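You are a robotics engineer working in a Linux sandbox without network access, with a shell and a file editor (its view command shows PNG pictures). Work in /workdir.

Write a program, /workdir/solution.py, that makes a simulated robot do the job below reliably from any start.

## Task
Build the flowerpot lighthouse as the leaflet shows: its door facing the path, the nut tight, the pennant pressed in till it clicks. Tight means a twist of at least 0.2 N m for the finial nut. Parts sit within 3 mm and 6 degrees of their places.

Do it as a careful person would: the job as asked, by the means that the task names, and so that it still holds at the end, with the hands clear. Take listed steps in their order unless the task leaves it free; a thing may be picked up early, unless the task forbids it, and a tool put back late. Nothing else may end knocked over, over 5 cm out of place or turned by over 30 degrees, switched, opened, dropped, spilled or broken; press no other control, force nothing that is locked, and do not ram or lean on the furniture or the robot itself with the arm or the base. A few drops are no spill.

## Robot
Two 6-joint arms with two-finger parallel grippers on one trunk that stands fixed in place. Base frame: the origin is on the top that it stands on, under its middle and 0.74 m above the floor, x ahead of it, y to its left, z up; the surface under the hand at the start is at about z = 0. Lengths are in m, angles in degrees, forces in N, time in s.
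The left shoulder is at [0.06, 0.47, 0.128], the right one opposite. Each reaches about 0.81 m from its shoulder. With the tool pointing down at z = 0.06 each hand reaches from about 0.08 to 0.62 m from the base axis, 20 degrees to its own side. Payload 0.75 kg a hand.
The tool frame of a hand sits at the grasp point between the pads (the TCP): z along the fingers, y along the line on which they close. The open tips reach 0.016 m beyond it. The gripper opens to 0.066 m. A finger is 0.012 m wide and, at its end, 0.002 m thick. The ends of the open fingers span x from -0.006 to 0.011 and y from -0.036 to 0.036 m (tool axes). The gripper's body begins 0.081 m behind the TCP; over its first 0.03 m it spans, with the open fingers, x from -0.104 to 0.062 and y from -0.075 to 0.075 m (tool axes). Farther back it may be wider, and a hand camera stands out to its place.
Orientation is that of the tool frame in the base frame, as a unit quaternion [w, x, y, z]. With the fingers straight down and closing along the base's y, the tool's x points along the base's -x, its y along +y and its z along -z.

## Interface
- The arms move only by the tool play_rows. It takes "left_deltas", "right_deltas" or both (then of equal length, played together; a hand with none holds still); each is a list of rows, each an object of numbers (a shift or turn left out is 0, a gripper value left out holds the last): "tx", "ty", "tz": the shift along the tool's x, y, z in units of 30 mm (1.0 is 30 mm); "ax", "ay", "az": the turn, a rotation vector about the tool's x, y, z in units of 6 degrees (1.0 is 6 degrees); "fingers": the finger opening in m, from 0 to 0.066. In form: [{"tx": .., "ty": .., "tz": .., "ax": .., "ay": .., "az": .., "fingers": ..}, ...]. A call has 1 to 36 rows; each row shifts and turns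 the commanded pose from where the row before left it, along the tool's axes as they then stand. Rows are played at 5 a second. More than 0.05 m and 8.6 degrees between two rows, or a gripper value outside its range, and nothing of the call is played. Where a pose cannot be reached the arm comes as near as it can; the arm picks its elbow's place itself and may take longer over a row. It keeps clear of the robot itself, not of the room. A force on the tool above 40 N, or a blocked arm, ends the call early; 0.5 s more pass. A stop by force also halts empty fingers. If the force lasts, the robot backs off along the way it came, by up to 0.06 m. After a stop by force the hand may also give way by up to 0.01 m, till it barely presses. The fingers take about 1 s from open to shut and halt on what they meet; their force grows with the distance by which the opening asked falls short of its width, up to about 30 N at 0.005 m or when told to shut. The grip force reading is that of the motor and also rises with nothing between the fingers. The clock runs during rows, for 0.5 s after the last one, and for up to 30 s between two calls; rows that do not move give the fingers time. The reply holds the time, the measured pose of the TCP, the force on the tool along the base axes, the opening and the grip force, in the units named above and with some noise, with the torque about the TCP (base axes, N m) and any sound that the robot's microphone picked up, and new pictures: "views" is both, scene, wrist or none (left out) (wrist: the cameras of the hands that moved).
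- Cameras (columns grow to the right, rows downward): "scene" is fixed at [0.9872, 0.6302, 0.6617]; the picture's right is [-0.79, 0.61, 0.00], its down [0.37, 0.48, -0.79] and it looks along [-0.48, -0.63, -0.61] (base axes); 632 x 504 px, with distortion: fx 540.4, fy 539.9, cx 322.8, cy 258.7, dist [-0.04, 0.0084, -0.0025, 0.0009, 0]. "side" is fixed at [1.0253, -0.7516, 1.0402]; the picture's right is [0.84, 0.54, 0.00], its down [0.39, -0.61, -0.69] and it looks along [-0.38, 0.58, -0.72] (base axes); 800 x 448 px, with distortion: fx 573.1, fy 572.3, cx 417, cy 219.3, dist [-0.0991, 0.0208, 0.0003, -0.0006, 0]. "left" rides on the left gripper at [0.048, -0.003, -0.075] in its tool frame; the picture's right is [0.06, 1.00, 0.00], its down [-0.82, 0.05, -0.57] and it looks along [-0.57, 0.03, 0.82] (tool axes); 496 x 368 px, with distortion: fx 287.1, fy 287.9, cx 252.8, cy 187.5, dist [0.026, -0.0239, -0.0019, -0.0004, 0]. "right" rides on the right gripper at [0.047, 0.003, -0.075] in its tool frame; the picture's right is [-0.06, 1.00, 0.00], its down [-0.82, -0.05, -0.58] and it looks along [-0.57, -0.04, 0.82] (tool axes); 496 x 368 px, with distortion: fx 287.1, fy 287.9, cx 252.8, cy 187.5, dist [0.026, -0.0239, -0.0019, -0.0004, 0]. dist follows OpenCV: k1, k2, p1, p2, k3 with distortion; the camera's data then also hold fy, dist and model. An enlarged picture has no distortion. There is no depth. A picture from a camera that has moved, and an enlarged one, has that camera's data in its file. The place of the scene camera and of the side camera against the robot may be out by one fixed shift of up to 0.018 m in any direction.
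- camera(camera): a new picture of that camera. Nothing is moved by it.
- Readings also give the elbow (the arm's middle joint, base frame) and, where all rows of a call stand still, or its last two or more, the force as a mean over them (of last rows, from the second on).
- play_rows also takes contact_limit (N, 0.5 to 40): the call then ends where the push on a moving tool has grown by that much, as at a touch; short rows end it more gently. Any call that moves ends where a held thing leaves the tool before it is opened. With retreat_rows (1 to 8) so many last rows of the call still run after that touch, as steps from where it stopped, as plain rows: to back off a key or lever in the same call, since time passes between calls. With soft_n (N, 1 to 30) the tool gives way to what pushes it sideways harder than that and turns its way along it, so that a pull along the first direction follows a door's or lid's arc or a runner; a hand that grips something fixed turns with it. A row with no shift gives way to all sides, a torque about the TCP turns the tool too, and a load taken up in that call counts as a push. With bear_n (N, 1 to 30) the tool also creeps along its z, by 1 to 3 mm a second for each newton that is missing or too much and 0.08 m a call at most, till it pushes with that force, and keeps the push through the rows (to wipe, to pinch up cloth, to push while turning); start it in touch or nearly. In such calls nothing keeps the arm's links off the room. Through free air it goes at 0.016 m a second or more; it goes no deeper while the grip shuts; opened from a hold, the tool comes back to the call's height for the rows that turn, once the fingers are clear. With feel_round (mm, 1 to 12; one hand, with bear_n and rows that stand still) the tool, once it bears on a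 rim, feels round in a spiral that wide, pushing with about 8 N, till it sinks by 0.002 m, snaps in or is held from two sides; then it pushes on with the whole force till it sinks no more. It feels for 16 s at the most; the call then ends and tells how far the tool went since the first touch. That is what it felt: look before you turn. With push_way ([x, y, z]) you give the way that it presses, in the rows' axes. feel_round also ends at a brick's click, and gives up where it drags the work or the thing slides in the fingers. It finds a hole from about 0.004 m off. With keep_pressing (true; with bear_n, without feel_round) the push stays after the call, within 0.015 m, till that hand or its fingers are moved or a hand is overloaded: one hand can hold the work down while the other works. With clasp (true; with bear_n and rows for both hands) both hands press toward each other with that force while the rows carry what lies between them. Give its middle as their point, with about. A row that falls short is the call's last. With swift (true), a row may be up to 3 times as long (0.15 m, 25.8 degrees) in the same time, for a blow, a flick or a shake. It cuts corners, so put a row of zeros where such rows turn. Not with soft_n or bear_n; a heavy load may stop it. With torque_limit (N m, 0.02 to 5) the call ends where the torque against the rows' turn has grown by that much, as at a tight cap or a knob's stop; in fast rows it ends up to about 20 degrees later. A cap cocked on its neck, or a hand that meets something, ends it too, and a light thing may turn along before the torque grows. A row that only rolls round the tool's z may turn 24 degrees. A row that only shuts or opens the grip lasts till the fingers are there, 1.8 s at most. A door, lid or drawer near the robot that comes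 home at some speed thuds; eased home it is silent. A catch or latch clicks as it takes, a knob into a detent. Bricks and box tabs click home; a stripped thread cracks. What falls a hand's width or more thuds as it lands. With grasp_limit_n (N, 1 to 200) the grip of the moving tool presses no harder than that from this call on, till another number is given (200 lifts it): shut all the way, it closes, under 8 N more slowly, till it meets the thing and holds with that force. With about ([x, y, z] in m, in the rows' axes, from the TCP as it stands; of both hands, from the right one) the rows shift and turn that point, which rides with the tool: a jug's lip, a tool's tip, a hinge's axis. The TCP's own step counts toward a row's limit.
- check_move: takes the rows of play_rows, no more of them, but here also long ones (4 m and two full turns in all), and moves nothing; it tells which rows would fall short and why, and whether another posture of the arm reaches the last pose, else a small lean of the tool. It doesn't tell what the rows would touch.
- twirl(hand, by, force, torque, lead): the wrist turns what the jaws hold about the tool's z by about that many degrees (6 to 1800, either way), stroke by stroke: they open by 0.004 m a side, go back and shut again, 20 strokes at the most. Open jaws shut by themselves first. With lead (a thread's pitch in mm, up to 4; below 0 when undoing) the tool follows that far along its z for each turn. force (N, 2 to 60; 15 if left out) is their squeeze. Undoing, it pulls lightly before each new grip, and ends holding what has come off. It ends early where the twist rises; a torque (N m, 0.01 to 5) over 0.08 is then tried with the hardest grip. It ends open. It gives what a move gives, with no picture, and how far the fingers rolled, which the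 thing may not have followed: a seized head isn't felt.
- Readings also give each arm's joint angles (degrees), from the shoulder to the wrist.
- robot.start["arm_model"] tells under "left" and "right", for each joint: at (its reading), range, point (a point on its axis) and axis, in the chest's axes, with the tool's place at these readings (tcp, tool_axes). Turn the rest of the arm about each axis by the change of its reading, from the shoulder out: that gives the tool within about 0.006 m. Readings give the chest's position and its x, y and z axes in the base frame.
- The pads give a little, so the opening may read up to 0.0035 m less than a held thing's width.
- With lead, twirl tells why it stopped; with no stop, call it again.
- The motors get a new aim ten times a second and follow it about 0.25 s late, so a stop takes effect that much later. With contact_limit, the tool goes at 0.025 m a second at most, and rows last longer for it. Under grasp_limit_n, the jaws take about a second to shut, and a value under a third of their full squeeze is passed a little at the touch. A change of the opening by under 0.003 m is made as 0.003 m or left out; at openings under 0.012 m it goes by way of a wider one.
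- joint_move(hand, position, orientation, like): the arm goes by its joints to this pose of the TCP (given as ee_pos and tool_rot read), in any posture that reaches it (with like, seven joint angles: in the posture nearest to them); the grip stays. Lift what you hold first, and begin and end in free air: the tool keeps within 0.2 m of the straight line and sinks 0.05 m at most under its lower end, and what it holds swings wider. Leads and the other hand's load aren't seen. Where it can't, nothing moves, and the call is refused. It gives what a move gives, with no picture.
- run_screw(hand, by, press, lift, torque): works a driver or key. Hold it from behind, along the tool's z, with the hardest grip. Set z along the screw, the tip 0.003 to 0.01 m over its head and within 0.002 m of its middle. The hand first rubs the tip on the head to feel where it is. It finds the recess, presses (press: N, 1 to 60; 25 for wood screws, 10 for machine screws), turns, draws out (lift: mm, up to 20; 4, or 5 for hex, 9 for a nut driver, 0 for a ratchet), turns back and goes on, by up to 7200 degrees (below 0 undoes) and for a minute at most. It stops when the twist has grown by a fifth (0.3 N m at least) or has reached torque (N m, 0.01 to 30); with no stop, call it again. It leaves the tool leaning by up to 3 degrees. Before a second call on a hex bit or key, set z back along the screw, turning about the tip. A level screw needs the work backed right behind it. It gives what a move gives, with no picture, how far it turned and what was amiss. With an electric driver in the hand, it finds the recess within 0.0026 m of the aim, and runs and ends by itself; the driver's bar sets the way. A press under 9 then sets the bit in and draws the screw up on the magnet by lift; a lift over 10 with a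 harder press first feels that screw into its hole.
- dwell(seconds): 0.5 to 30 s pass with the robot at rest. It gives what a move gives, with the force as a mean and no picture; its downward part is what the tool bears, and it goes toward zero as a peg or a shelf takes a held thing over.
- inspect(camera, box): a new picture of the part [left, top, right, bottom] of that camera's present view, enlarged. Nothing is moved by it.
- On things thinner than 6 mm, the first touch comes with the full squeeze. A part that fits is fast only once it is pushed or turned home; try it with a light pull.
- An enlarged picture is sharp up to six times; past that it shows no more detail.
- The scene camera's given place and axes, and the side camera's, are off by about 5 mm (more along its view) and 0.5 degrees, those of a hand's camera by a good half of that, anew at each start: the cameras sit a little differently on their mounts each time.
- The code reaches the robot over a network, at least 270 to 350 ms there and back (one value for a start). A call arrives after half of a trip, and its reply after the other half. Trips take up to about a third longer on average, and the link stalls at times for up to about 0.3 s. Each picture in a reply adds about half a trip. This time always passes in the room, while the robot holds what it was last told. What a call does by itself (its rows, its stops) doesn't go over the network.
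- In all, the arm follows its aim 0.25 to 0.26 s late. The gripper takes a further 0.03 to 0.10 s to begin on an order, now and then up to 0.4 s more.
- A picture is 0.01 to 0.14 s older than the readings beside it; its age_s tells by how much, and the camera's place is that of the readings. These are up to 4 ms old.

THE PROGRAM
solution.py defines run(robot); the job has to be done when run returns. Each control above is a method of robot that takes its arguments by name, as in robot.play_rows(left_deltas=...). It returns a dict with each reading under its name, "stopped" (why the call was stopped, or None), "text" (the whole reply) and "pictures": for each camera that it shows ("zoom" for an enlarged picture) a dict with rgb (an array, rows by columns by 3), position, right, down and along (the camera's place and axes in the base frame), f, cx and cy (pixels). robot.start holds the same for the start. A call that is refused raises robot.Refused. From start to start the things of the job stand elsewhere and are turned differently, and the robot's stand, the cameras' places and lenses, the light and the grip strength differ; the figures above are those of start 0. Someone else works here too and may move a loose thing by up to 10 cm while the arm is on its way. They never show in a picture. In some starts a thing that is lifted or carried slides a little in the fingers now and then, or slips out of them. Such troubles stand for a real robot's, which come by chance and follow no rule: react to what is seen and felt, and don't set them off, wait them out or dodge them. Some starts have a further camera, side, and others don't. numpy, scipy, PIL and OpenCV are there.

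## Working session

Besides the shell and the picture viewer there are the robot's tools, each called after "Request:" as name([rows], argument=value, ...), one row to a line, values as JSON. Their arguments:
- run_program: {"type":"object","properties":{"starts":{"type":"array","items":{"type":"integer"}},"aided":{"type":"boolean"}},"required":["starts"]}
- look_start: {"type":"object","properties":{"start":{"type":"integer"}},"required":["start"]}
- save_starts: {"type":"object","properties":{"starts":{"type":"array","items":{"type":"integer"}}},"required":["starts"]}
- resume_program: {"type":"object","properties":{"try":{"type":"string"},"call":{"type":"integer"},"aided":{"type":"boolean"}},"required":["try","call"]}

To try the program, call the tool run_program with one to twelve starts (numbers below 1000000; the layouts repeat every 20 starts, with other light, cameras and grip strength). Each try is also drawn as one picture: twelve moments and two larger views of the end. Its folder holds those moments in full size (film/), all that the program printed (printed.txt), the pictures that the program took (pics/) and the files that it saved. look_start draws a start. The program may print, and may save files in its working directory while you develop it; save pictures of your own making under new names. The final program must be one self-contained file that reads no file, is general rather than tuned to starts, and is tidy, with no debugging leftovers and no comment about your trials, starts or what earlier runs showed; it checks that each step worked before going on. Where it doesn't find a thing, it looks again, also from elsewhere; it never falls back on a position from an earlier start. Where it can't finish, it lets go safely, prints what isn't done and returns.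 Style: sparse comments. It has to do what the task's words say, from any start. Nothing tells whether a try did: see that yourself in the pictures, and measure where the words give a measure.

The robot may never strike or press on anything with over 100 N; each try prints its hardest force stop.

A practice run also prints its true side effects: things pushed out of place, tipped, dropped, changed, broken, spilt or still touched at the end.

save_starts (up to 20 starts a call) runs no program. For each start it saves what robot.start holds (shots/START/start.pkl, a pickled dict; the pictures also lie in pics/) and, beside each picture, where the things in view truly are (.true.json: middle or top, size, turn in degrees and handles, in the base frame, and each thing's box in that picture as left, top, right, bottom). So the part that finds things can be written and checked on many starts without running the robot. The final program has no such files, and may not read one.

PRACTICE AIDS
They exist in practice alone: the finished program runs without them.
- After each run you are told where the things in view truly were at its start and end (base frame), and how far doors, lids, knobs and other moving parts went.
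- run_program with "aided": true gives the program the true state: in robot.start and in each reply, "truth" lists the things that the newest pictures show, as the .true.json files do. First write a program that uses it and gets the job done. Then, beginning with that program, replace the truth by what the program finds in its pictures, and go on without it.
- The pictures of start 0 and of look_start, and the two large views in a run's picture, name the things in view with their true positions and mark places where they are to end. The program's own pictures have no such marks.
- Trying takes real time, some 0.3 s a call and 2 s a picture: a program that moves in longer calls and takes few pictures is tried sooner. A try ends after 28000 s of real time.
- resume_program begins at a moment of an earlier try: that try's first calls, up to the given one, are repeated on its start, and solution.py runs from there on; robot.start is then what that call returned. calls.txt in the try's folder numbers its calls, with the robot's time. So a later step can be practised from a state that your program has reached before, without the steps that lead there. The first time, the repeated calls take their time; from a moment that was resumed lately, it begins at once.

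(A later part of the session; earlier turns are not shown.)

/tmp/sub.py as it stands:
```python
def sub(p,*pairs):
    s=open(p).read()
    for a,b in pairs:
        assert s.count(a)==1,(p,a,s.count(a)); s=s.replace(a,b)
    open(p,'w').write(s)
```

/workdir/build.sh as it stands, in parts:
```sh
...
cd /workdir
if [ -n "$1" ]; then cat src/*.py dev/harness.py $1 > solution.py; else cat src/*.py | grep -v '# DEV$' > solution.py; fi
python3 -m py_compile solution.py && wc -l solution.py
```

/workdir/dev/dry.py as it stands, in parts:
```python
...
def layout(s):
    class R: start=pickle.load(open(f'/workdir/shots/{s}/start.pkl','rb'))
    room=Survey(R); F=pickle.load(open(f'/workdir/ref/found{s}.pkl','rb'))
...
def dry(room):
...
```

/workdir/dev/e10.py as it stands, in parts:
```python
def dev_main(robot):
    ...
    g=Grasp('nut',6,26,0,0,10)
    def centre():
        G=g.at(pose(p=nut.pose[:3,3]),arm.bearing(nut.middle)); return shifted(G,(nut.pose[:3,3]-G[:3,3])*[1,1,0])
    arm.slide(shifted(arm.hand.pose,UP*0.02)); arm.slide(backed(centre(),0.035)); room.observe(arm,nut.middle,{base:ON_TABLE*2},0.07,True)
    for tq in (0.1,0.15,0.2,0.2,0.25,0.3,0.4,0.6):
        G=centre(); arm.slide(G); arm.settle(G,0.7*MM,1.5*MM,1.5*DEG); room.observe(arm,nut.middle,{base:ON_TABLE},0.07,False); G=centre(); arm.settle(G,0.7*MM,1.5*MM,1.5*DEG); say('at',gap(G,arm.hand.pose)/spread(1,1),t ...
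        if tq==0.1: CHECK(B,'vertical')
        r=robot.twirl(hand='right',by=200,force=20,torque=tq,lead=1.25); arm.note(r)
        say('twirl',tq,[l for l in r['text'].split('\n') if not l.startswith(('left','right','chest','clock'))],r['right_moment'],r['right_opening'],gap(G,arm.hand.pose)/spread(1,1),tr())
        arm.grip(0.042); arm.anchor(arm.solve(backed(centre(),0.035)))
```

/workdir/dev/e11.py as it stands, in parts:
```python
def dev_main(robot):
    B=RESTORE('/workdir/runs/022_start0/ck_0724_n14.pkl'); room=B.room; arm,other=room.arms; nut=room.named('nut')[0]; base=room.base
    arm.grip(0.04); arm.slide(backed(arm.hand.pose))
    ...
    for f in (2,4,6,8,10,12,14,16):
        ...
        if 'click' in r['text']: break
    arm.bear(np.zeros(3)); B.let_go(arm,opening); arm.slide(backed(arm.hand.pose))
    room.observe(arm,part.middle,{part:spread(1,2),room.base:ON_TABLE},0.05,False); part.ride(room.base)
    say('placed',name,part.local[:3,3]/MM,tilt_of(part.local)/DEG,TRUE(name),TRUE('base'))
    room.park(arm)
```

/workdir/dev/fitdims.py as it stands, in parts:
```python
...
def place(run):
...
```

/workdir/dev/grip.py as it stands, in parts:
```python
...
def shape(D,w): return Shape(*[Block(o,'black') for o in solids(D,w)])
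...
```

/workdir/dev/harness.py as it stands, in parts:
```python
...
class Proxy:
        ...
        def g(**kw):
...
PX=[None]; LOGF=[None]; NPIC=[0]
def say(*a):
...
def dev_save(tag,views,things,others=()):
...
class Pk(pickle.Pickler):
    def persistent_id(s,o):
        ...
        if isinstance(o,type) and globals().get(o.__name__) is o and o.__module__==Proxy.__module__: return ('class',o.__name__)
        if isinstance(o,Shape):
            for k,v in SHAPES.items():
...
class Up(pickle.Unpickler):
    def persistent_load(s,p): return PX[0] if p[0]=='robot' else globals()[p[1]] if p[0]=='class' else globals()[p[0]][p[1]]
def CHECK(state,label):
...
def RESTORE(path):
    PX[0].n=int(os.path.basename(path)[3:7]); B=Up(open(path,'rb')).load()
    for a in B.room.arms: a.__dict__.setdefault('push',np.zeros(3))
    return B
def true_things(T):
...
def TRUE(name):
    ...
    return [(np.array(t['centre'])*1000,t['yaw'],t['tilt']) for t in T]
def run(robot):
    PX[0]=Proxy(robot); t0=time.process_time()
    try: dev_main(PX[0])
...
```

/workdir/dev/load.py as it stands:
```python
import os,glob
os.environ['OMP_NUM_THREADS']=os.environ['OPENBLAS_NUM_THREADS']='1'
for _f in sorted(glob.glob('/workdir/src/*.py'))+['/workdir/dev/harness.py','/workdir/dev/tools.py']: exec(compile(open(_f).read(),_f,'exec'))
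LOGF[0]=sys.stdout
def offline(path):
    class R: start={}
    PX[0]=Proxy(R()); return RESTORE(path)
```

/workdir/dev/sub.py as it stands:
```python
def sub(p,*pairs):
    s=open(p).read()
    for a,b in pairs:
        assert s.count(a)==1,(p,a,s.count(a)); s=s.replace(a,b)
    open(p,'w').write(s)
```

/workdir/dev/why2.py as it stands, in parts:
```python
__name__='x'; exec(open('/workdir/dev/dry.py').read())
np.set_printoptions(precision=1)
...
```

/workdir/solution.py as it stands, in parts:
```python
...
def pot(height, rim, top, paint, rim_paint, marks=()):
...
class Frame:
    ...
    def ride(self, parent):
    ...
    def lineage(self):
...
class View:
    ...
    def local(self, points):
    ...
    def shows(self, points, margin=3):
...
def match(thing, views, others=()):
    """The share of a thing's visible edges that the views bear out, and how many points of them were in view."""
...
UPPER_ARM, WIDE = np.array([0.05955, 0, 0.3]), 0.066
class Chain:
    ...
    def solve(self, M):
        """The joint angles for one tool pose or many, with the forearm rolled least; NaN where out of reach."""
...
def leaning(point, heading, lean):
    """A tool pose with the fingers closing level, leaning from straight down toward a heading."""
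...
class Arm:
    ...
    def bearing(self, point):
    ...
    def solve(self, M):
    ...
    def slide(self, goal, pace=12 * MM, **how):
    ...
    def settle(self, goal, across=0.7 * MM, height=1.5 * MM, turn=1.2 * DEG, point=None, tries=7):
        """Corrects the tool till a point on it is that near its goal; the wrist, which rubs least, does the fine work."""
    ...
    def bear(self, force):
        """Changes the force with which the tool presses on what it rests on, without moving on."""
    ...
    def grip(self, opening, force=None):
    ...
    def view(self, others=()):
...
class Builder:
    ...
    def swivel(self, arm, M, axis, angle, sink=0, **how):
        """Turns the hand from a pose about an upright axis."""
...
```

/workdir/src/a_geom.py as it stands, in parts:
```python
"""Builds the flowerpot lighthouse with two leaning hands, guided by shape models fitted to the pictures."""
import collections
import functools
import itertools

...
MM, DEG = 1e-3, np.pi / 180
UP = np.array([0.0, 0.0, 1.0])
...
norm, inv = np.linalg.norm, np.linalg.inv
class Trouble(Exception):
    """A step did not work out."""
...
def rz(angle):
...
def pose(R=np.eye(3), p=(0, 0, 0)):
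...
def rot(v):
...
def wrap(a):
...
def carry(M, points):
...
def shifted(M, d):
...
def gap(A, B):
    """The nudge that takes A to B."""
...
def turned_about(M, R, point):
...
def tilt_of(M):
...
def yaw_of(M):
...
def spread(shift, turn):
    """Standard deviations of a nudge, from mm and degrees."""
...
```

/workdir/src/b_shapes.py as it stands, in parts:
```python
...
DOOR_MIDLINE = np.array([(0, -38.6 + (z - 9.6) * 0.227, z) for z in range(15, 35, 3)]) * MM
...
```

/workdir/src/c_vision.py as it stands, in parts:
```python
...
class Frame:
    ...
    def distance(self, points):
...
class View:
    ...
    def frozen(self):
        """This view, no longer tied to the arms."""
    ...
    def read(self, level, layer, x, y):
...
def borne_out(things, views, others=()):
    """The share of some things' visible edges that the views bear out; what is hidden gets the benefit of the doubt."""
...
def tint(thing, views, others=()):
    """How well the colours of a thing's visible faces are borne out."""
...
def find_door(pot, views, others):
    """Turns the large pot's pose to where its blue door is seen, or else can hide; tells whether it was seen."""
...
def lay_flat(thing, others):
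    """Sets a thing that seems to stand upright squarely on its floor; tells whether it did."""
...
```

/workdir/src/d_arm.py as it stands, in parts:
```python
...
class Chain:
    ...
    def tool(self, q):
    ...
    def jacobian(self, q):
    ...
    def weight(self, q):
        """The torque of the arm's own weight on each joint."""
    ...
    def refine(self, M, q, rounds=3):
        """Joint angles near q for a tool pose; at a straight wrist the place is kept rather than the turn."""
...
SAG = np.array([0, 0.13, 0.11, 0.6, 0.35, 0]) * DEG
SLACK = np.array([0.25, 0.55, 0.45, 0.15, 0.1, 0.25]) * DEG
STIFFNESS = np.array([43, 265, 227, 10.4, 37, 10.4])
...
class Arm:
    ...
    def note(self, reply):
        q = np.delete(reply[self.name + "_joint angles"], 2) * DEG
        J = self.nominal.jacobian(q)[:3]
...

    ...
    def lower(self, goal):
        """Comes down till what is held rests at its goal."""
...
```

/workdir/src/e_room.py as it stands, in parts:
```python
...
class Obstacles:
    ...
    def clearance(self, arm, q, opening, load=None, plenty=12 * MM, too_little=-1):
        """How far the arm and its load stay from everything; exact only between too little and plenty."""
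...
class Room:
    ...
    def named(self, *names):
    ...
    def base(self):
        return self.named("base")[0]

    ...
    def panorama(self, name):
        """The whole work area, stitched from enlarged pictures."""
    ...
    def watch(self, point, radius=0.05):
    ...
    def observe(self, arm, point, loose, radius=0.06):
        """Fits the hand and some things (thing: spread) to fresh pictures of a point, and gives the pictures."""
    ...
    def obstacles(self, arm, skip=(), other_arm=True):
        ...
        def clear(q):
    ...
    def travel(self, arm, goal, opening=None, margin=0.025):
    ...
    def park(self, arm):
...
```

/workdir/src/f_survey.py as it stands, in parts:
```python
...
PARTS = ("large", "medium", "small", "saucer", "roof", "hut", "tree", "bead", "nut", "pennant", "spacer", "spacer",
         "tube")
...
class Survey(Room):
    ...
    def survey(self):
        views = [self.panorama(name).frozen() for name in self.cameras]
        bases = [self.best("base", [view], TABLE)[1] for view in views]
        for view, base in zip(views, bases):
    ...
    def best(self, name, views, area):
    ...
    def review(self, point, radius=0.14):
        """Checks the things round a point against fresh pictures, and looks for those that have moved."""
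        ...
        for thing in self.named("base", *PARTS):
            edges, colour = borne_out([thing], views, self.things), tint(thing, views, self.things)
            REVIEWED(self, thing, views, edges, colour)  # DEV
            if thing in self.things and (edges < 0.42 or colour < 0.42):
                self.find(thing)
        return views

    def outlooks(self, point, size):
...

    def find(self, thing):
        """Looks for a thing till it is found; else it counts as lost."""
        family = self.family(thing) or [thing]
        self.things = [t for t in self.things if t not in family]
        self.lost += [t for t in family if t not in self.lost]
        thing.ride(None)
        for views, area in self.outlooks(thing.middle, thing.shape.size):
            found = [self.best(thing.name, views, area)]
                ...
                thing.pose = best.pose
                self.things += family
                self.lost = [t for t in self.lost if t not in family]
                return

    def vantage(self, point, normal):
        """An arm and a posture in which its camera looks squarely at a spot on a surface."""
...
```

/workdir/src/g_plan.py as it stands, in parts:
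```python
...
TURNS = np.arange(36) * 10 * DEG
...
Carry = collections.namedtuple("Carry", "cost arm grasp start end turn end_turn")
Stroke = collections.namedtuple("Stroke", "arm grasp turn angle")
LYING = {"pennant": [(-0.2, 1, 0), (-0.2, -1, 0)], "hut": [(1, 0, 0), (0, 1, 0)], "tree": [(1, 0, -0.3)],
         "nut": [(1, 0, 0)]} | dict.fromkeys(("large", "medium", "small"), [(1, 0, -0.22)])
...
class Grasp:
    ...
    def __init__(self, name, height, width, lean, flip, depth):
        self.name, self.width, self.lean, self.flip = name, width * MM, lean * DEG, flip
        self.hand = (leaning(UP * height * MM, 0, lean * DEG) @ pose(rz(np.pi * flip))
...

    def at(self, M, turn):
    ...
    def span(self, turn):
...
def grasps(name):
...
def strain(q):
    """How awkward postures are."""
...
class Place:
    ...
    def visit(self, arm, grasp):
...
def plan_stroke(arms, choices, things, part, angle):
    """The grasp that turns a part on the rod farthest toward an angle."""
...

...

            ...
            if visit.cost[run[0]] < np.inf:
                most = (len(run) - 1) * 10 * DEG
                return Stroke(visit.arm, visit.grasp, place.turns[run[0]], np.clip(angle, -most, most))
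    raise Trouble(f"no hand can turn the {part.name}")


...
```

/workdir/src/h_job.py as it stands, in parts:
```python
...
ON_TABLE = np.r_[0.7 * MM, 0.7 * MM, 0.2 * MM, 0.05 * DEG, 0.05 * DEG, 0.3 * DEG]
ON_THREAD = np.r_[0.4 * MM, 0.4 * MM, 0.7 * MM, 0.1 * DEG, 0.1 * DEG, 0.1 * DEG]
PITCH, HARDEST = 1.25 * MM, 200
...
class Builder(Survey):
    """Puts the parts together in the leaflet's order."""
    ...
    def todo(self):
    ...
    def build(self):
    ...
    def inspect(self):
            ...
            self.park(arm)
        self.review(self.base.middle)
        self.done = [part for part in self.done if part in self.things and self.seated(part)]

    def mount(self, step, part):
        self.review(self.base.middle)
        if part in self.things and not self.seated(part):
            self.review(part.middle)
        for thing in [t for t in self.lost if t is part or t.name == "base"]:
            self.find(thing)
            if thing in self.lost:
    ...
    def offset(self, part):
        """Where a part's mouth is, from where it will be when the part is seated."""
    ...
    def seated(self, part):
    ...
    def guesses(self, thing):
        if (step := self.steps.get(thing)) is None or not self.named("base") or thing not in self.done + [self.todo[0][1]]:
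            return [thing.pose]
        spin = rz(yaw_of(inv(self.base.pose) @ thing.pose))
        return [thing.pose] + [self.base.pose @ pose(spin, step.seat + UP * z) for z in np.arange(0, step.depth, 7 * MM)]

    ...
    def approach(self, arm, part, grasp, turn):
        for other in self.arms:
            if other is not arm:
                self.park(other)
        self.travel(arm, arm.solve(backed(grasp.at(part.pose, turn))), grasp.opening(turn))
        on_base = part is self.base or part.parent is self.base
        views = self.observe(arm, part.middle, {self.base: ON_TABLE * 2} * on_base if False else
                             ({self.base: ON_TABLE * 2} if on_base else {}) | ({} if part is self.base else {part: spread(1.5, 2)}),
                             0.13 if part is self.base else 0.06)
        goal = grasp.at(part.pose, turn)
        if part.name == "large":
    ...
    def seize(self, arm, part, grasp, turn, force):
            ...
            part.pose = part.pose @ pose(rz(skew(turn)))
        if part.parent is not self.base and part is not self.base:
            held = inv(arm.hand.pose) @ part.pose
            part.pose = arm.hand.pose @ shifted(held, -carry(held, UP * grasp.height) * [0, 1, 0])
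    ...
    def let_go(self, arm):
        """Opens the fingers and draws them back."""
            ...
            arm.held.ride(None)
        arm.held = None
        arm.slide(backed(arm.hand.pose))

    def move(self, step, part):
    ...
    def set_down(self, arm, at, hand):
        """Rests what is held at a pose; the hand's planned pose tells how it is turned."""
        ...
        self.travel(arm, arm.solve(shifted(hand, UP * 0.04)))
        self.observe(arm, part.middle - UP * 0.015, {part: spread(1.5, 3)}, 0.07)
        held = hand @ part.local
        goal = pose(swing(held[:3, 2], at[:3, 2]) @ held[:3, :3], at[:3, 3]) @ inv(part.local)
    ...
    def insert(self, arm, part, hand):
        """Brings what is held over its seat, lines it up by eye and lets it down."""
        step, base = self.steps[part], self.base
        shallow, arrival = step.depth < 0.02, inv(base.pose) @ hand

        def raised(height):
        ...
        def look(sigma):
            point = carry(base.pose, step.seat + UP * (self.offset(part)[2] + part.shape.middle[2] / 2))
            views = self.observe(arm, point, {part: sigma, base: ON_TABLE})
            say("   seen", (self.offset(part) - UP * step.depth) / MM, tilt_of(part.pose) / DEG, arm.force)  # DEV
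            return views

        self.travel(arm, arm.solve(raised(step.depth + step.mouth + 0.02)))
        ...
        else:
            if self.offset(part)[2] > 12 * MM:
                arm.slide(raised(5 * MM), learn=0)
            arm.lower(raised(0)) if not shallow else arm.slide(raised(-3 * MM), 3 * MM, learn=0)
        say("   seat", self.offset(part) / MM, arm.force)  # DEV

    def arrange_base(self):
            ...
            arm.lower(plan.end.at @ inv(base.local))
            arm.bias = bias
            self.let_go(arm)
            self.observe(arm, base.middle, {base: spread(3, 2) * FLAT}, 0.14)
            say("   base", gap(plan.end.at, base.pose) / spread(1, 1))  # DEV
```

```bash
cd /workdir; sed -n 14,40p dev/e5.py | cut -c1-260; python3 - <<'EOF'
exec(open('/workdir/dev/sub.py').read())
sub('src/h_job.py',
('''        on_base = part is self.base or part.parent is self.base
        views = self.observe(arm, part.middle, {self.base: ON_TABLE * 2} * on_base if False else
                             ({self.base: ON_TABLE * 2} if on_base else {}) | ({} if part is self.base else {part: spread(1.5, 2)}),
                             0.13 if part is self.base else 0.06)
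''','''        loose = {thing: 2 * ON_TABLE if thing is self.base else spread(1.5, 2) for thing in part.lineage()[::-1]}
        views = self.observe(arm, part.middle, loose, max(part.shape.size * 0.8, 0.06))
'''),
('''        self.review(self.base.middle)
        self.done = [part for part in self.done if part in self.things and self.seated(part)]
''','''        self.review(self.base.middle)

    def find(self, thing):
        super().find(thing)
        if thing in self.done and thing in self.things and self.seated(thing):
            thing.ride(self.base)
        elif thing in self.done:
            self.done.remove(thing)
'''),
('''        if (step := self.steps.get(thing)) is None or not self.named("base") or thing not in self.done + [self.todo[0][1]]:
            return [thing.pose]
        spin = rz(yaw_of(inv(self.base.pose) @ thing.pose))
''','''        if thing not in self.done + [part for _, part in self.todo[:1]]:
            return [thing.pose]
        step, spin = self.steps[thing], rz(yaw_of(inv(self.base.pose) @ thing.pose) * (thing.name != "hut"))
'''),
('''        if part.parent is not self.base and part is not self.base:
''','''        if part.lineage()[-1] is not self.base:
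'''),
('''        self.observe(arm, part.middle - UP * 0.015, {part: spread(1.5, 3)}, 0.07)
''','''        with contextlib.suppress(Trouble):
            self.observe(arm, part.middle - UP * 0.015, {part: spread(1.5, 3)}, 0.07)
'''),
('''        shallow, arrival = step.depth < 0.02, inv(base.pose) @ hand
''','''        arrival, self.link.heard = inv(base.pose) @ hand, ""
'''),
('''            views = self.observe(arm, point, {part: sigma, base: ON_TABLE})
            say("   seen", (self.offset(part) - UP * step.depth) / MM, tilt_of(part.pose) / DEG, arm.force)  # DEV
            return views
''','''            self.observe(arm, point, {part: sigma, base: ON_TABLE})
            say("   seen", (self.offset(part) - UP * step.depth) / MM, tilt_of(part.pose) / DEG, arm.force)  # DEV
'''),
('''        else:
            if self.offset(part)[2] > 12 * MM:
                arm.slide(raised(5 * MM), learn=0)
            arm.lower(raised(0)) if not shallow else arm.slide(raised(-3 * MM), 3 * MM, learn=0)
''','''        elif step.depth < 0.02:
            arm.slide(raised(-3 * MM), 3 * MM, learn=0)
        else:
            arm.slide(raised(5 * MM), learn=0)
            arm.lower(raised(0))
'''),
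('''            arm.bias = bias
            self.let_go(arm)
''','''            arm.bear(np.zeros(3))
            arm.bias = bias
            self.let_go(arm)
            lay_flat(base, [])
'''))
open('src/h_job.py','a').write('''
    # ------------------------------------------------------------ turning and pressing

    def stroke(self, part):
        """Turns a part on the rod, by one stroke, toward the way that the leaflet shows."""
        arm, grasp, turn, most = plan_stroke(self.arms, grasps(part.name), self.things, part, -yaw_of(part.local))
        self.approach(arm, part, grasp, turn)
        M, axis, angle = arm.hand.pose, part.pose[:3, 3], np.clip(-yaw_of(part.local), *sorted((0, most)))
        say("STROKE", part.name, arm.name, round(grasp.lean / DEG), grasp.flip, round(most / DEG), round(angle / DEG, 1))  # DEV
        self.seize(arm, part, grasp, turn, 15)
        arm.swivel(M, axis, angle)
        arm.settle(turned_about(M, rz(angle), axis), 1.5 * MM, 3 * MM, 0.8 * DEG, tries=3)
        self.let_go(arm)
        part.ride(self.base)
        part.local = pose(rz(yaw_of(part.local)), self.steps[part].seat)
        return self.observe(arm, part.middle, {self.base: 2 * ON_TABLE, part: spread(1, 3)}, 0.08)

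    def face_path(self, pot):
        views = self.watch(pot.middle, 0.06)
        for _ in range(10):
            if not find_door(pot, views, self.things):
                door = carry(pot.pose, DOOR_MIDLINE[3])
                arm, q = self.vantage(door, -pot.pose[:3, 1])
                self.make_way(arm)
                self.travel(arm, q, WIDE)
                views = views + self.observe(arm, pot.middle, {self.base: ON_TABLE, pot: spread(0.5, 0.5)})
                views = [view.frozen() for view in views]
            elif abs(yaw_of(pot.local)) > 2.5 * DEG:
                views = self.stroke(pot)
            else:
                return
        raise Trouble("the door does not face the path")

    def start_thread(self, arm, nut):
        """Gives the nut its first stroke while it is still held."""
        _, grasp, turn, angle = plan_stroke([arm], [self.plan.grasp], self.things, nut, -np.pi)
        M, axis = arm.hand.pose, nut.pose[:3, 3]
        back = wrap(turn - yaw_of(inv(nut.local) @ inv(grasp.hand)))
        arm.swivel(M, axis, back, MM, learn=0)
        arm.swivel(turned_about(M, rz(back), axis), axis, angle, 3 * MM, learn=0)
        say("   first stroke", round(back / DEG), round(angle / DEG))  # DEV

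    def wind(self, arm, nut, M, angle):
        """One stroke on the nut; tells whether it held against the pads or took the base along."""
        axis, yaw, pieces = nut.pose[:3, 3], yaw_of(self.base.pose), 1 if self.offset(nut)[2] > 1.2 * MM else 4
        arm.grip(0, HARDEST)
        openings, dragged = [arm.opening], False
        if not 20 * MM < arm.opening < 29 * MM:
            raise Trouble("the nut is not between the fingers")
        for k in range(pieces):
            arm.swivel(turned_about(M, rz(angle * k / pieces), axis), axis, angle / pieces, learn=0)
            openings.append(arm.opening)
            if pieces > 1:
                self.observe(arm, self.base.middle, {self.base: ON_TABLE * [2, 2, 1, 1, 1, 10]}, 0.14)
                if dragged := wrap(yaw - yaw_of(self.base.pose)) > 8 * DEG:
                    break
        say("   wind", self.offset(nut) / MM, np.array(openings) / MM, round(wrap(yaw_of(self.base.pose) - yaw) / DEG, 1), arm.force, arm.moment * 100, TRUE("nut"), TRUE("base"))  # DEV
        arm.grip(0.039)
        arm.swivel(turned_about(M, rz(angle * (k + 1) / pieces), nut.pose[:3, 3]), nut.pose[:3, 3], -angle * (k + 1) / pieces)
        return pieces > 1 and (dragged or np.max(openings - np.minimum.accumulate(openings)) > 0.6 * MM)

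    def tighten(self, nut):
        nut.local = pose(p=UP * nut.local[2, 3])
        arm, grasp, turn, angle = plan_stroke(self.arms, grasps("nut"), self.things, nut, -np.pi)
        say("WIND", arm.name, round(grasp.lean / DEG), grasp.flip, grasp.height / MM, round(angle / DEG))  # DEV
        heading, start, refusals = yaw_of(nut.pose) + turn, self.offset(nut)[2], 0
        self.approach(arm, nut, grasp, turn)
        for strokes in itertools.count(1):
            nut.local = pose(p=UP * nut.local[2, 3])
            M = grasp.at(pose(p=nut.pose[:3, 3]), heading)
            arm.settle(M, 0.8 * MM, 2 * MM, 3 * DEG, tries=3)
            refusals += self.wind(arm, nut, M, angle)
            if refusals == 2:
                return self.let_go(arm)
            self.observe(arm, nut.middle - UP * 0.02, {self.base: 2 * ON_TABLE, nut: ON_THREAD})
            if strokes * -angle / (2 * np.pi) * PITCH > start - self.offset(nut)[2] + 3 * MM:
                raise Trouble("the nut does not get tighter")

    @property
    def clicked(self):
        return "snap" in self.link.heard or "click" in self.link.heard

    def push(self, arm, most):
        """Presses down ever harder, till a click, a slip or that force."""
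        start, rest = arm.hand.pose, arm.force[2]
        for force in np.arange(3, most + 12, 2):
            arm.bear(-UP * force)
            slip = gap(start, arm.hand.pose)
            say("   push", force, slip / spread(1, 1), arm.force, self.link.heard)  # DEV
            if self.clicked or arm.force[2] - rest > most or norm(slip[:2]) > 4 * MM or slip[2] < -14 * MM:
                break
        arm.bear(np.zeros(3))

    def press_home(self, pennant):
        for _ in range(4):
            if abs(yaw_of(pennant.local)) > 3.5 * DEG and not self.clicked:
                self.stroke(pennant)
        if self.clicked:
            return
        CHECK(self, "flag")  # DEV
        arm, heading = plan_press(self.arms, self.things, pennant)
        self.make_way(arm)
        self.travel(arm, arm.solve(pressing(pennant, heading, 0.03)), 0)
        for height in (8 * MM, 3 * MM):
            self.observe(arm, pennant.middle, {self.base: ON_TABLE, pennant: spread(1, 1)})
            arm.slide(pressing(pennant, heading, height))
            arm.settle(pressing(pennant, heading, height), 0.6 * MM, 2 * MM)
        arm.lower(pressing(pennant, heading, 0))
        self.push(arm, 32)
        arm.slide(shifted(arm.hand.pose, UP * 0.03))
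        if not self.clicked:
            raise Trouble("the pennant has not clicked")

    # ------------------------------------------------------------ after trouble

    def give_back(self, arm):
        """Leaves what is held on the rod, on the table or where it came from."""
        part, plan = arm.held, self.plan
        arm.grip(0)
        if arm.opening < 3 * MM:
            part.ride(None)
            arm.held = None
            self.lose(part)
            arm.slide(shifted(arm.hand.pose, UP * np.clip(0.12 - arm.hand.pose[2, 3], 0.01, 0.06)))
            return
        if part is self.base:
            arm.lower(shifted(arm.hand.pose, -UP * part.pose[2, 3]))
        elif norm(self.offset(part)[:2]) > 4 * MM or self.offset(part)[2] > self.steps[part].depth - MM:
            arm.slide(shifted(arm.hand.pose, UP * 0.02))
            self.set_down(arm, plan.start.at, plan.grasp.at(plan.start.at, plan.turn))
        self.let_go(arm)

    def recover(self):
        """Gets both hands empty and clear."""
        for arm in self.arms:
            arm.bear(np.zeros(3))
            if arm.held:
                self.give_back(arm)
            elif self.obstacles(arm).clearance(arm, arm.q, arm.opening) < 8 * MM:
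                self.let_go(arm)
        for arm in self.arms:
            self.park(arm)


def run(robot):
    builder = Builder(robot)
    try:
        builder.build()
    except Trouble:
        with contextlib.suppress(Trouble):
            builder.recover()
    if missing := [step.name for step, _ in builder.todo] if builder.steps else PARTS:
        print("Not done:", ", ".join(missing))
''')
sub('src/h_job.py',('''        for other in self.arms:
            if other is not arm:
                self.park(other)
        self.travel(arm, arm.solve(backed''','''        self.make_way(arm)
        self.travel(arm, arm.solve(backed'''))
open('src/e_room.py','a').write('''
    def make_way(self, arm):
        self.park(self.arms[arm is self.arms[0]])
''')
sub('src/e_room.py',('''        return self.named("base")[0]''','''        return next(thing for thing in self.things + self.lost if thing.name == "base")'''))
sub('src/a_geom.py',('import collections\n','import collections\nimport contextlib\n'))
sub('src/f_survey.py',
('''        views = [self.panorama(name).frozen() for name in self.cameras]
        bases =''','''        self.things, self.lost = [], []
        views = [self.panorama(name).frozen() for name in self.cameras]
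        bases ='''),
('''            edges, colour = borne_out([thing], views, self.things), tint(thing, views, self.things)
            REVIEWED(self, thing, views, edges, colour)  # DEV
            if thing in self.things and (edges < 0.42 or colour < 0.42):
                self.find(thing)
        return views
''','''            if thing in self.things and (not thing.parent or thing.name in ("tree", "hut", "pennant")):
                (edges, count), colour = match(thing, views, self.things), tint(thing, views, self.things)
                REVIEWED(self, thing, views, edges, colour, count)  # DEV
                if count > 30 and (edges < 0.35 or colour < 0.4):
                    self.find(thing)
'''),
('''        family = self.family(thing) or [thing]
        self.things = [t for t in self.things if t not in family]
        self.lost += [t for t in family if t not in self.lost]
        thing.ride(None)
''','''        self.lose(thing)
'''),
('''    def find(self, thing):''','''    def lose(self, thing):
        family = self.family(thing)
        self.things, self.lost = [t for t in self.things if t not in family], self.lost + family
        thing.ride(None)

    def find(self, thing):'''),
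('''                self.things += family
                self.lost = [t for t in self.lost if t not in family]
''','''                self.things += [t for t in self.lost if thing in t.lineage()]
                self.lost = [t for t in self.lost if t not in self.things]
'''))
sub('src/h_job.py',('''            part.ride(None)
            arm.held = None
            self.lose(part)
''','''            arm.held = None
            self.lose(part)
'''))
sub('src/g_plan.py',
('''self.name, self.width, self.lean, self.flip = name, width * MM, lean * DEG, flip''','''self.name, self.height, self.width = name, height * MM, width * MM
        self.lean, self.flip = lean * DEG, flip  # DEV'''),
('''                most = (len(run) - 1) * 10 * DEG
                return Stroke(visit.arm, visit.grasp, place.turns[run[0]], np.clip(angle, -most, most))
    raise Trouble(f"no hand can turn the {part.name}")
''','''                return visit.arm, visit.grasp, place.turns[run[0]], steps[len(run) - 1] * 10 * DEG
    raise Trouble(f"no hand can turn the {part.name}")


def pressing(pennant, heading, height):
    """The hand pose that has the groove between the shut fingers level over the pennant's mast."""
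    top = carry(pennant.pose, UP * pennant.shape.box[1, 2])
    return leaning(top + UP * height, heading, 78 * DEG) @ pose(p=(-11.3 * MM, 0, -MM))


def plan_press(arms, pennant):
    options = [(strain(arm.chain.solve(pressing(pennant, heading, 0))) + abs(wrap(heading - arm.bearing(pennant.middle))),
                arm, heading) for arm in arms for heading in TURNS]
    return min(options, key=lambda o: o[0])[1:]
'''),
('''Stroke = collections.namedtuple("Stroke", "arm grasp turn angle")
''',''))
sub('src/h_job.py',('plan_press(self.arms, self.things, pennant)','plan_press(self.arms, pennant)'))
sub('dev/harness.py',('''def run(robot):
    PX[0]=Proxy(robot)''','''def REVIEWED(room,thing,views,edges,colour,count):
    with open('review.txt','a') as f: print(PX[0].n,thing.name,round(edges,2),round(colour,2),count,file=f)
    if count>30 and (edges<0.35 or colour<0.4): say('   ALARM',thing.name,round(edges,2),round(colour,2),count); dev_save('alarm',views,[thing],room.things)
def FOUND(room,thing,best,score,views):
    say('   find',thing.name,round(score,2),best.middle/MM,round(tilt_of(best.pose)/DEG),'was',thing.middle/MM,TRUE(thing.name)); dev_save('find',views,[best],room.things)
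real_run=run
def run(robot):
    PX[0]=Proxy(robot)'''),
('''    for a in B.room.arms: a.__dict__.setdefault('push',np.zeros(3))
''',''),
('''        if isinstance(o,Shape):''','''        if isinstance(o,Place): return ('none',)
        if isinstance(o,Shape):'''),
('''return PX[0] if p[0]=='robot' else''','''return None if p[0]=='none' else PX[0] if p[0]=='robot' else'''))
EOF
echo "def dev_main(robot): real_run(robot)" > dev/full.py; ./build.sh dev/full.py; python3 -m pyflakes solution.py 2>/dev/null | head; grep -n "def __getattr__" -A10 dev/harness.py | head -14
```

```text
    say('placed',name,part.local[:3,3]/MM,tilt_of(part.local)/DEG,yaw_of(part.local)/DEG,TRUE(name),TRUE('base')); CHECK(B,name)
def dev_main(robot):
    B=RESTORE('/workdir/runs/017_start0/ck_0260_small.pkl')
    for k in range(7,12): step(B,k)
2316 solution.py
12:    def __getattr__(s,k):
13-        f=getattr(s.r,k)
14-        if k=='Refused': return f
15-        def g(**kw):
16-            rep=f(**kw); s.n+=1; s.take(rep)
17-            snd=[l for l in rep.get('text','').split('\n') if 'sound' in l.lower() or 'heard' in l.lower()]
18-            if snd or rep.get('stopped'): say('   !!',snd,rep.get('stopped'))
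19-            return rep
20-        return g
21-PX=[None]; LOGF=[None]; NPIC=[0]
22-def say(*a):
```

```bash
cd /workdir; cat > dev/mock.py <<'EOF'
__name__='x'; exec(open('/workdir/dev/dry.py').read())
os.makedirs('/tmp/mock',exist_ok=True); os.chdir('/tmp/mock')
class Mock:
    class Refused(Exception): pass
    def __init__(s,start): s.start=start; s.rep=dict(start); s.B=None; s.cmd={}; s.t=0
    def out(s,arm,q):
        s.cmd[arm.name]=q; m=q+SAG*arm.nominal.weight(q)-arm.push@arm.nominal.jacobian(q)[:3]/STIFFNESS
        s.rep.update({arm.name+'_joint angles':np.insert(m/DEG,2,0),arm.name+'_ee_pos':arm.nominal.tool(m)[:3,3],arm.name+'_ft_force':-arm.push,'stopped':None,'clock':s.t,'heard':'snap' if arm.push[2]<-14 else ''}); return dict(s.rep)
    def play_rows(s,**k):
        arm=s.B.arms['right_deltas' in k]; q=s.cmd.get(arm.name,arm.aim); M=arm.nominal.tool(q); rows=k[arm.name+'_deltas']; s.t+=0.9+0.2*len(rows)
        for r in rows:
            d=np.array([r[x] for x in('tx','ty','tz','ax','ay','az')])
            if norm(d[:3])>0.05/0.03 or norm(d[3:])>8.6/6: raise s.Refused(str(d))
            M=M@pose(rot(d[3:]*6*DEG),d[:3]*0.03); q=arm.nominal.refine(M,q,4)
            if 'fingers' in r:
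                f=r['fingers']; tip=carry(arm.hand.pose,np.array([[0.0034,0,0.012]]))
                if f==0 and (near:=[t for t in s.B.named('base',*PARTS) if t.distance(tip)[0]<0.006 or t.name=='tube' and norm(t.middle-tip)<0.02]):
                    t=min(near,key=lambda t:norm(t.middle-tip)); f=s.B.plan.grasp.span(s.B.plan.turn) if t.name==s.B.plan.grasp.name else 0.023
                s.rep[arm.name+'_opening']=f
        nut=s.B.named('nut')[0]
        if nut.parent is s.B.base and 0.02<s.rep[arm.name+'_opening']<0.027 and len(rows)>5 and 'nut'==s.B.todo[0][1].name:
            if s.B.offset(nut)[2]>0: nut.local=shifted(nut.local,-UP*0.0003)
            else: s.rep[arm.name+'_opening']+=0.0007
        return s.out(arm,q)
    def joint_move(s,hand,position,orientation,like):
        arm=s.B.arms[hand=='right']; return s.out(arm,arm.nominal.refine(pose(Rotation.from_quat(np.roll(orientation,-1)).as_matrix(),position),np.delete(like,2)*DEG,6))
def mock_observe(self,arm,point,loose,radius=0):
    p=arm.held
    if p and p.name in('nut','pennant') and norm(self.offset(p)[:2])<0.003 and self.offset(p)[2]<0.0067: p.pose=shifted(p.pose,UP*(0.0067-self.offset(p)[2]))
    return [type('V',(),{'frozen':lambda s:s})()]
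Builder.observe=mock_observe; Builder.review=lambda *a:None; Builder.watch=lambda *a:[]
calls=[0]
def find_door(pot,views,others): calls[0]+=1; return calls[0]!=3
JOINTS=lambda *a:None
for s in map(int,sys.argv[1:]):
    M=Mock(pickle.load(open(f'/workdir/shots/{s}/start.pkl','rb'))); PX[0]=Proxy(M); B=M.B=Builder(PX[0]); calls[0]=0
    def survey(): 
        B.things=layout(s).things
        for a in B.arms: B.park(a)
    B.survey=survey; LOGF[0]=open(f'log{s}.txt','w'); t0=time.process_time()
    try: B.build()
    except Exception: print(traceback.format_exc()[-700:])
    print(s,'left',[p.name for _,p in B.todo],'clock',round(M.t),'calls',PX[0].n,'cpu',round(time.process_time()-t0),flush=True)
EOF
(timeout 500 python3 dev/mock.py 3 > /tmp/mA.txt 2>&1 &); timeout 500 python3 dev/mock.py 0; sleep 15; cat /tmp/mA.txt; grep -h "PLAN\|STROKE\|WIND\|TROUBLE\|DONE\|first" /tmp/mock/log0.txt | cut -c1-200
```

```text
Traceback (most recent call last):
  File "/workdir/dev/mock.py", line 41, in <module>
    try: B.build()
         ~~~~~~~^^
  File "/workdir/src/h_job.py", line 26, in build
    CHECK(self, "surveyed")  # DEV
    ~~~~~^^^^^^^^^^^^^^^^^^
  File "/workdir/dev/harness.py", line 56, in CHECK
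    with open('ck_%04d_%s.pkl'%(PX[0].n,label),'wb') as f: Pk(f,2).dump(state)
                                                           ~~~~~~~~~~~~^^^^^^^
_pickle.PicklingError: Can't pickle <function survey at 0x7ff50407df80>: import of module 'x' failed

0 left ['tree', 'hut', 'large', 'spacer', 'medium', 'spacer', 'small', 'saucer', 'bead', 'tube', 'roof', 'nut', 'pennant'] clock 10 calls 2 cpu 0
Traceback (most recent call last):
  File "/workdir/dev/mock.py", line 41, in <module>
    try: B.build()
         ~~~~~~~^^
  File "/workdir/src/h_job.py", line 26, in build
    CHECK(self, "surveyed")  # DEV
    ~~~~~^^^^^^^^^^^^^^^^^^
  File "/workdir/dev/harness.py", line 56, in CHECK
    with open('ck_%04d_%s.pkl'%(PX[0].n,label),'wb') as f: Pk(f,2).dump(state)
                                                           ~~~~~~~~~~~~^^^^^^^
_pickle.PicklingError: Can't pickle <function survey at 0x7f53f44e5f80>: import of module 'x' failed

3 left ['tree', 'hut', 'large', 'spacer', 'medium', 'spacer', 'small', 'saucer', 'bead', 'tube', 'roof', 'nut', 'pennant'] clock 9 calls 2 cpu 0
```

```bash
cd /workdir; sed -i 's/^JOINTS=lambda \*a:None/JOINTS=CHECK=lambda *a:None/' dev/mock.py; (timeout 500 python3 dev/mock.py 3 > /tmp/mA.txt 2>&1 &); timeout 500 python3 dev/mock.py 0; sleep 15; cat /tmp/mA.txt; grep -h "PLAN\|STROKE\|WIND\|TROUBLE\|first" /tmp/mock/log0.txt | cut -c1-200
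```

```text
the large does not go in
the large is not between the fingers
the large is not between the fingers
the large is not between the fingers
the large is not between the fingers
the large is not between the fingers
the large is not between the fingers
Traceback (most recent call last):
  File "/workdir/dev/mock.py", line 41, in <module>
    try: B.build()
         ~~~~~~~^^
  File "/workdir/src/h_job.py", line 27, in build
    self.finish()
    ~~~~~~~~~~~^^
  File "/workdir/src/h_job.py", line 35, in finish
    self.persist(self.mount, *self.todo[0])
    ~~~~~~~~~~~~^^^^^^^^^^^^^^^^^^^^^^^^^^^
  File "/workdir/src/h_job.py", line 47, in persist
    raise Trouble("giving up")
x.Trouble: giving up

0 left ['large', 'spacer', 'medium', 'spacer', 'small', 'saucer', 'bead', 'tube', 'roof', 'nut', 'pennant'] clock 561 calls 230 cpu 40
[2 10s] PLAN base right 0.5 lean 52 0 190.0 100 100 [448.09 -51.55   0.  ]
[15 47s] PLAN tree left 0.7 lean 47 0 25.0 70 260 [381.38 -80.42  12.5 ]
[50 129s] PLAN hut left 1.2 lean 47 0 18.0 270 270 [518.59 -49.51  22.5 ]
[69 174s] PLAN large right 2.7 lean 75 0 54.0 20 100 [446.59 -50.08  22.8 ]
[141 317s] TROUBLE the large does not go in ['persist', 'mount', 'move', 'insert']
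[152 348s] PLAN large right 2.7 lean 75 0 54.0 20 100 [446.59 -50.08  22.8 ]
[173 414s] STROKE large left 47 0 -50 -50.0
[175 416s] TROUBLE the large is not between the fingers ['persist', 'mount', 'face_path', 'stroke', 'seize']
[184 443s] STROKE large left 47 0 -50 -50.0
[186 445s] TROUBLE the large is not between the fingers ['persist', 'mount', 'face_path', 'stroke', 'seize']
[195 472s] STROKE large left 47 0 -50 -50.0
[197 474s] TROUBLE the large is not between the fingers ['persist', 'mount', 'face_path', 'stroke', 'seize']
[206 501s] STROKE large left 47 0 -50 -50.0
[208 503s] TROUBLE the large is not between the fingers ['persist', 'mount', 'face_path', 'stroke', 'seize']
[217 529s] STROKE large left 47 0 -50 -50.0
[219 532s] TROUBLE the large is not between the fingers ['persist', 'mount', 'face_path', 'stroke', 'seize']
[228 558s] STROKE large left 47 0 -50 -50.0
[230 561s] TROUBLE the large is not between the fingers ['persist', 'mount', 'face_path', 'stroke', 'seize']
```

```bash
cd /workdir; sed -n '/PLAN large/,/TROUBLE/p' /tmp/mock/log0.txt | head -14 | cut -c1-170; sed -n '/PLAN tree/,/DONE/p' /tmp/mock/log0.txt | head -24 | cut -c1-170; cat /tmp/mA.txt | tail -3
```

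```text
[69 174s] PLAN large right 2.7 lean 75 0 54.0 20 100 [446.59 -50.08  22.8 ]
[74 193s]    at grasp [ 0.84 -0.81  0.74  0.64  0.04 -0.23] [-0. -0. -0.]
[75 195s]    shut 56.0 56.0 [-0. -0. -0.] 0.0
[77 203s]    seen [ 0.32  1.06 75.57] 0.16416498259133971 [-0. -0. -0.]
[85 218s]    seen [-1.03  0.67  5.13] 0.2539989001391836 [-0. -0. -0.]
[92 231s]    seen [ 0.4  -0.96  5.65] 0.5469402851220491 [-0. -0. -0.]
[99 243s]    seen [-0.87  0.73  5.8 ] 0.36594015863788404 [-0. -0. -0.]
[106 256s]    seen [ 0.3  -1.03  5.17] 0.28946080238301186 [-0. -0. -0.]
[113 268s]    seen [-1.24  0.72  4.81] 0.21210497228711916 [-0. -0. -0.]
[120 280s]    seen [ 0.81 -0.73  5.29] 0.17035761722947518 [-0. -0. -0.]
[127 292s]    seen [-0.97  0.71  5.52] 0.5286647725098638 [-0. -0. -0.]
[134 305s]    seen [ 0.42 -0.97  5.82] 0.37149143680251695 [-0. -0. -0.]
[141 317s]    seen [-0.99  0.67  5.17] 0.29126969637738365 [-0. -0. -0.]
[141 317s] TROUBLE the large does not go in ['persist', 'mount', 'move', 'insert']
[15 47s] PLAN tree left 0.7 lean 47 0 25.0 70 260 [381.38 -80.42  12.5 ]
[19 64s]    at grasp [-0.31  0.27 -0.69  0.05  0.06  0.04] [-0. -0. -0.]
[20 66s]    shut 26.0 26.0 [-0. -0. -0.] 0.0
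[23 80s]    seen [-1.98  0.36 16.62] 0.3291132758860437 [-0. -0. -0.]
[31 94s]    seen [0.94 0.84 4.97] 0.4565330209437144 [-0. -0. -0.]
[38 106s]    seen [-1.6  -0.08  4.83] 0.30154064192110946 [-0. -0. -0.]
[45 119s]    seen [-0.38 -0.    6.5 ] 0.2459547856037139 [-0. -0. -0.]
[46 121s]    seen [ -1.41   0.35 -11.22] 0.12557362765037303 [-0. -0. -0.]
[47 123s]    seat [ 0.83 -0.31 -2.43] [-0. -0. -0.]
[50 129s]    left at [ 0.83 -0.31  0.  ] 0.15995586203303983
[50 129s] DONE tree [ 0.83 -0.31  0.  ] 0.15995586203303983 -170.0163637002528
```

```bash
cd /workdir; python3 - <<'EOF'
exec(open('/workdir/dev/sub.py').read())
sub('dev/mock.py',("s.cmd[arm.name]=q; m=q+SAG*arm.nominal.weight(q)-","s.cmd[arm.name]=q; m=s.m.get(arm.name,q)+SAG*arm.nominal.weight(q)-"),
("s.cmd={};","s.cmd={}; s.m={};"),
("q=arm.nominal.refine(M,q,4)\n","q=arm.nominal.refine(M,q,4); s.m[arm.name]=np.clip(s.m.get(arm.name,q),q-SLACK,q+SLACK)\n"),
("if t.distance(tip)[0]<0.006 or t.name=='tube' and norm(t.middle-tip)<0.02]","if t.distance(tip)[0]<0.006 or t is s.B.todo[0][1] and norm(t.middle-tip)<0.035]"),
("t=min(near,key=lambda t:norm(t.middle-tip)); f=s.B.plan.grasp.span(s.B.plan.turn) if t.name==s.B.plan.grasp.name else 0.023","g=s.B.plan.grasp; f=0.0232 if g.name=='nut' else g.span(s.B.plan.turn)"))
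EOF
(timeout 500 python3 dev/mock.py 3 > /tmp/mA.txt 2>&1 &); timeout 500 python3 dev/mock.py 0 | tail; sleep 15; tail -5 /tmp/mA.txt; grep -h "PLAN\|STROKE\|WIND\|TROUBLE\|first" /tmp/mock/log0.txt | cut -c1-150
```

```text
    self.finish()
    ~~~~~~~~~~~^^
  File "/workdir/src/h_job.py", line 35, in finish
    self.persist(self.mount, *self.todo[0])
    ~~~~~~~~~~~~^^^^^^^^^^^^^^^^^^^^^^^^^^^
  File "/workdir/src/h_job.py", line 47, in persist
    raise Trouble("giving up")
x.Trouble: giving up

0 left ['pennant'] clock 914 calls 299 cpu 94
[2 10s] PLAN base right 0.5 lean 52 0 190.0 100 100 [448.09 -51.55   0.  ]
[14 46s] PLAN tree left 0.8 lean 40 0 25.0 80 270 [384.88 -77.89  12.5 ]
[28 89s] PLAN hut left 1.2 lean 47 0 18.0 270 270 [522.16 -47.3   22.5 ]
[41 124s] PLAN large right 2.7 lean 75 0 54.0 20 100 [450.16 -47.7   22.8 ]
[61 194s] STROKE large left 47 0 -50 -50.0
[69 214s] STROKE large left 47 0 -40 -30.0
[74 225s] PLAN spacer right 0.5 lean 40 0 26.0 330 50 [450.16 -47.7   84.8 ]
[89 269s] PLAN medium right 0.8 lean 40 0 46.0 160 50 [450.16 -47.7   73.8 ]
[103 307s] PLAN spacer right 0.5 lean 40 0 26.0 90 40 [450.16 -47.7  127.8 ]
[117 346s] PLAN small right 0.7 lean 40 0 38.0 110 40 [450.16 -47.7  124.8 ]
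[131 385s] PLAN saucer left 0.7 lean 56 0 10.0 320 300 [450.16 -47.7  170.8 ]
[146 428s] PLAN bead left 0.7 lean 47 0 15.0 220 300 [450.16 -47.7  175.3 ]
[160 468s] PLAN tube left 0.4 lean 47 0 22.0 310 300 [450.16 -47.7  175.3 ]
[174 504s] PLAN roof left 0.3 lean 47 0 10.0 180 300 [450.16 -47.7  204.3 ]
[188 545s] PLAN nut left 0.4 lean 52 0 10.0 170 300 [450.16 -47.7  221.5 ]
[199 581s]    first stroke 30 -70
[202 587s] WIND right 52 0 10.0 -110
[266 836s] PLAN pennant left 0.7 lean 90 0 17.0 274 290 [450.16 -47.7  236.5 ]
[286 889s] TROUBLE no hand can turn the pennant ['persist', 'mount', 'press_home', 'stroke', 'plan_stroke']
[289 899s] TROUBLE no hand can turn the pennant ['persist', 'mount', 'press_home', 'stroke', 'plan_stroke']
[291 902s] TROUBLE no hand can turn the pennant ['persist', 'mount', 'press_home', 'stroke', 'plan_stroke']
[293 905s] TROUBLE no hand can turn the pennant ['persist', 'mount', 'press_home', 'stroke', 'plan_stroke']
[295 908s] TROUBLE no hand can turn the pennant ['persist', 'mount', 'press_home', 'stroke', 'plan_stroke']
[297 911s] TROUBLE no hand can turn the pennant ['persist', 'mount', 'press_home', 'stroke', 'plan_stroke']
[299 914s] TROUBLE no hand can turn the pennant ['persist', 'mount', 'press_home', 'stroke', 'plan_stroke']
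```

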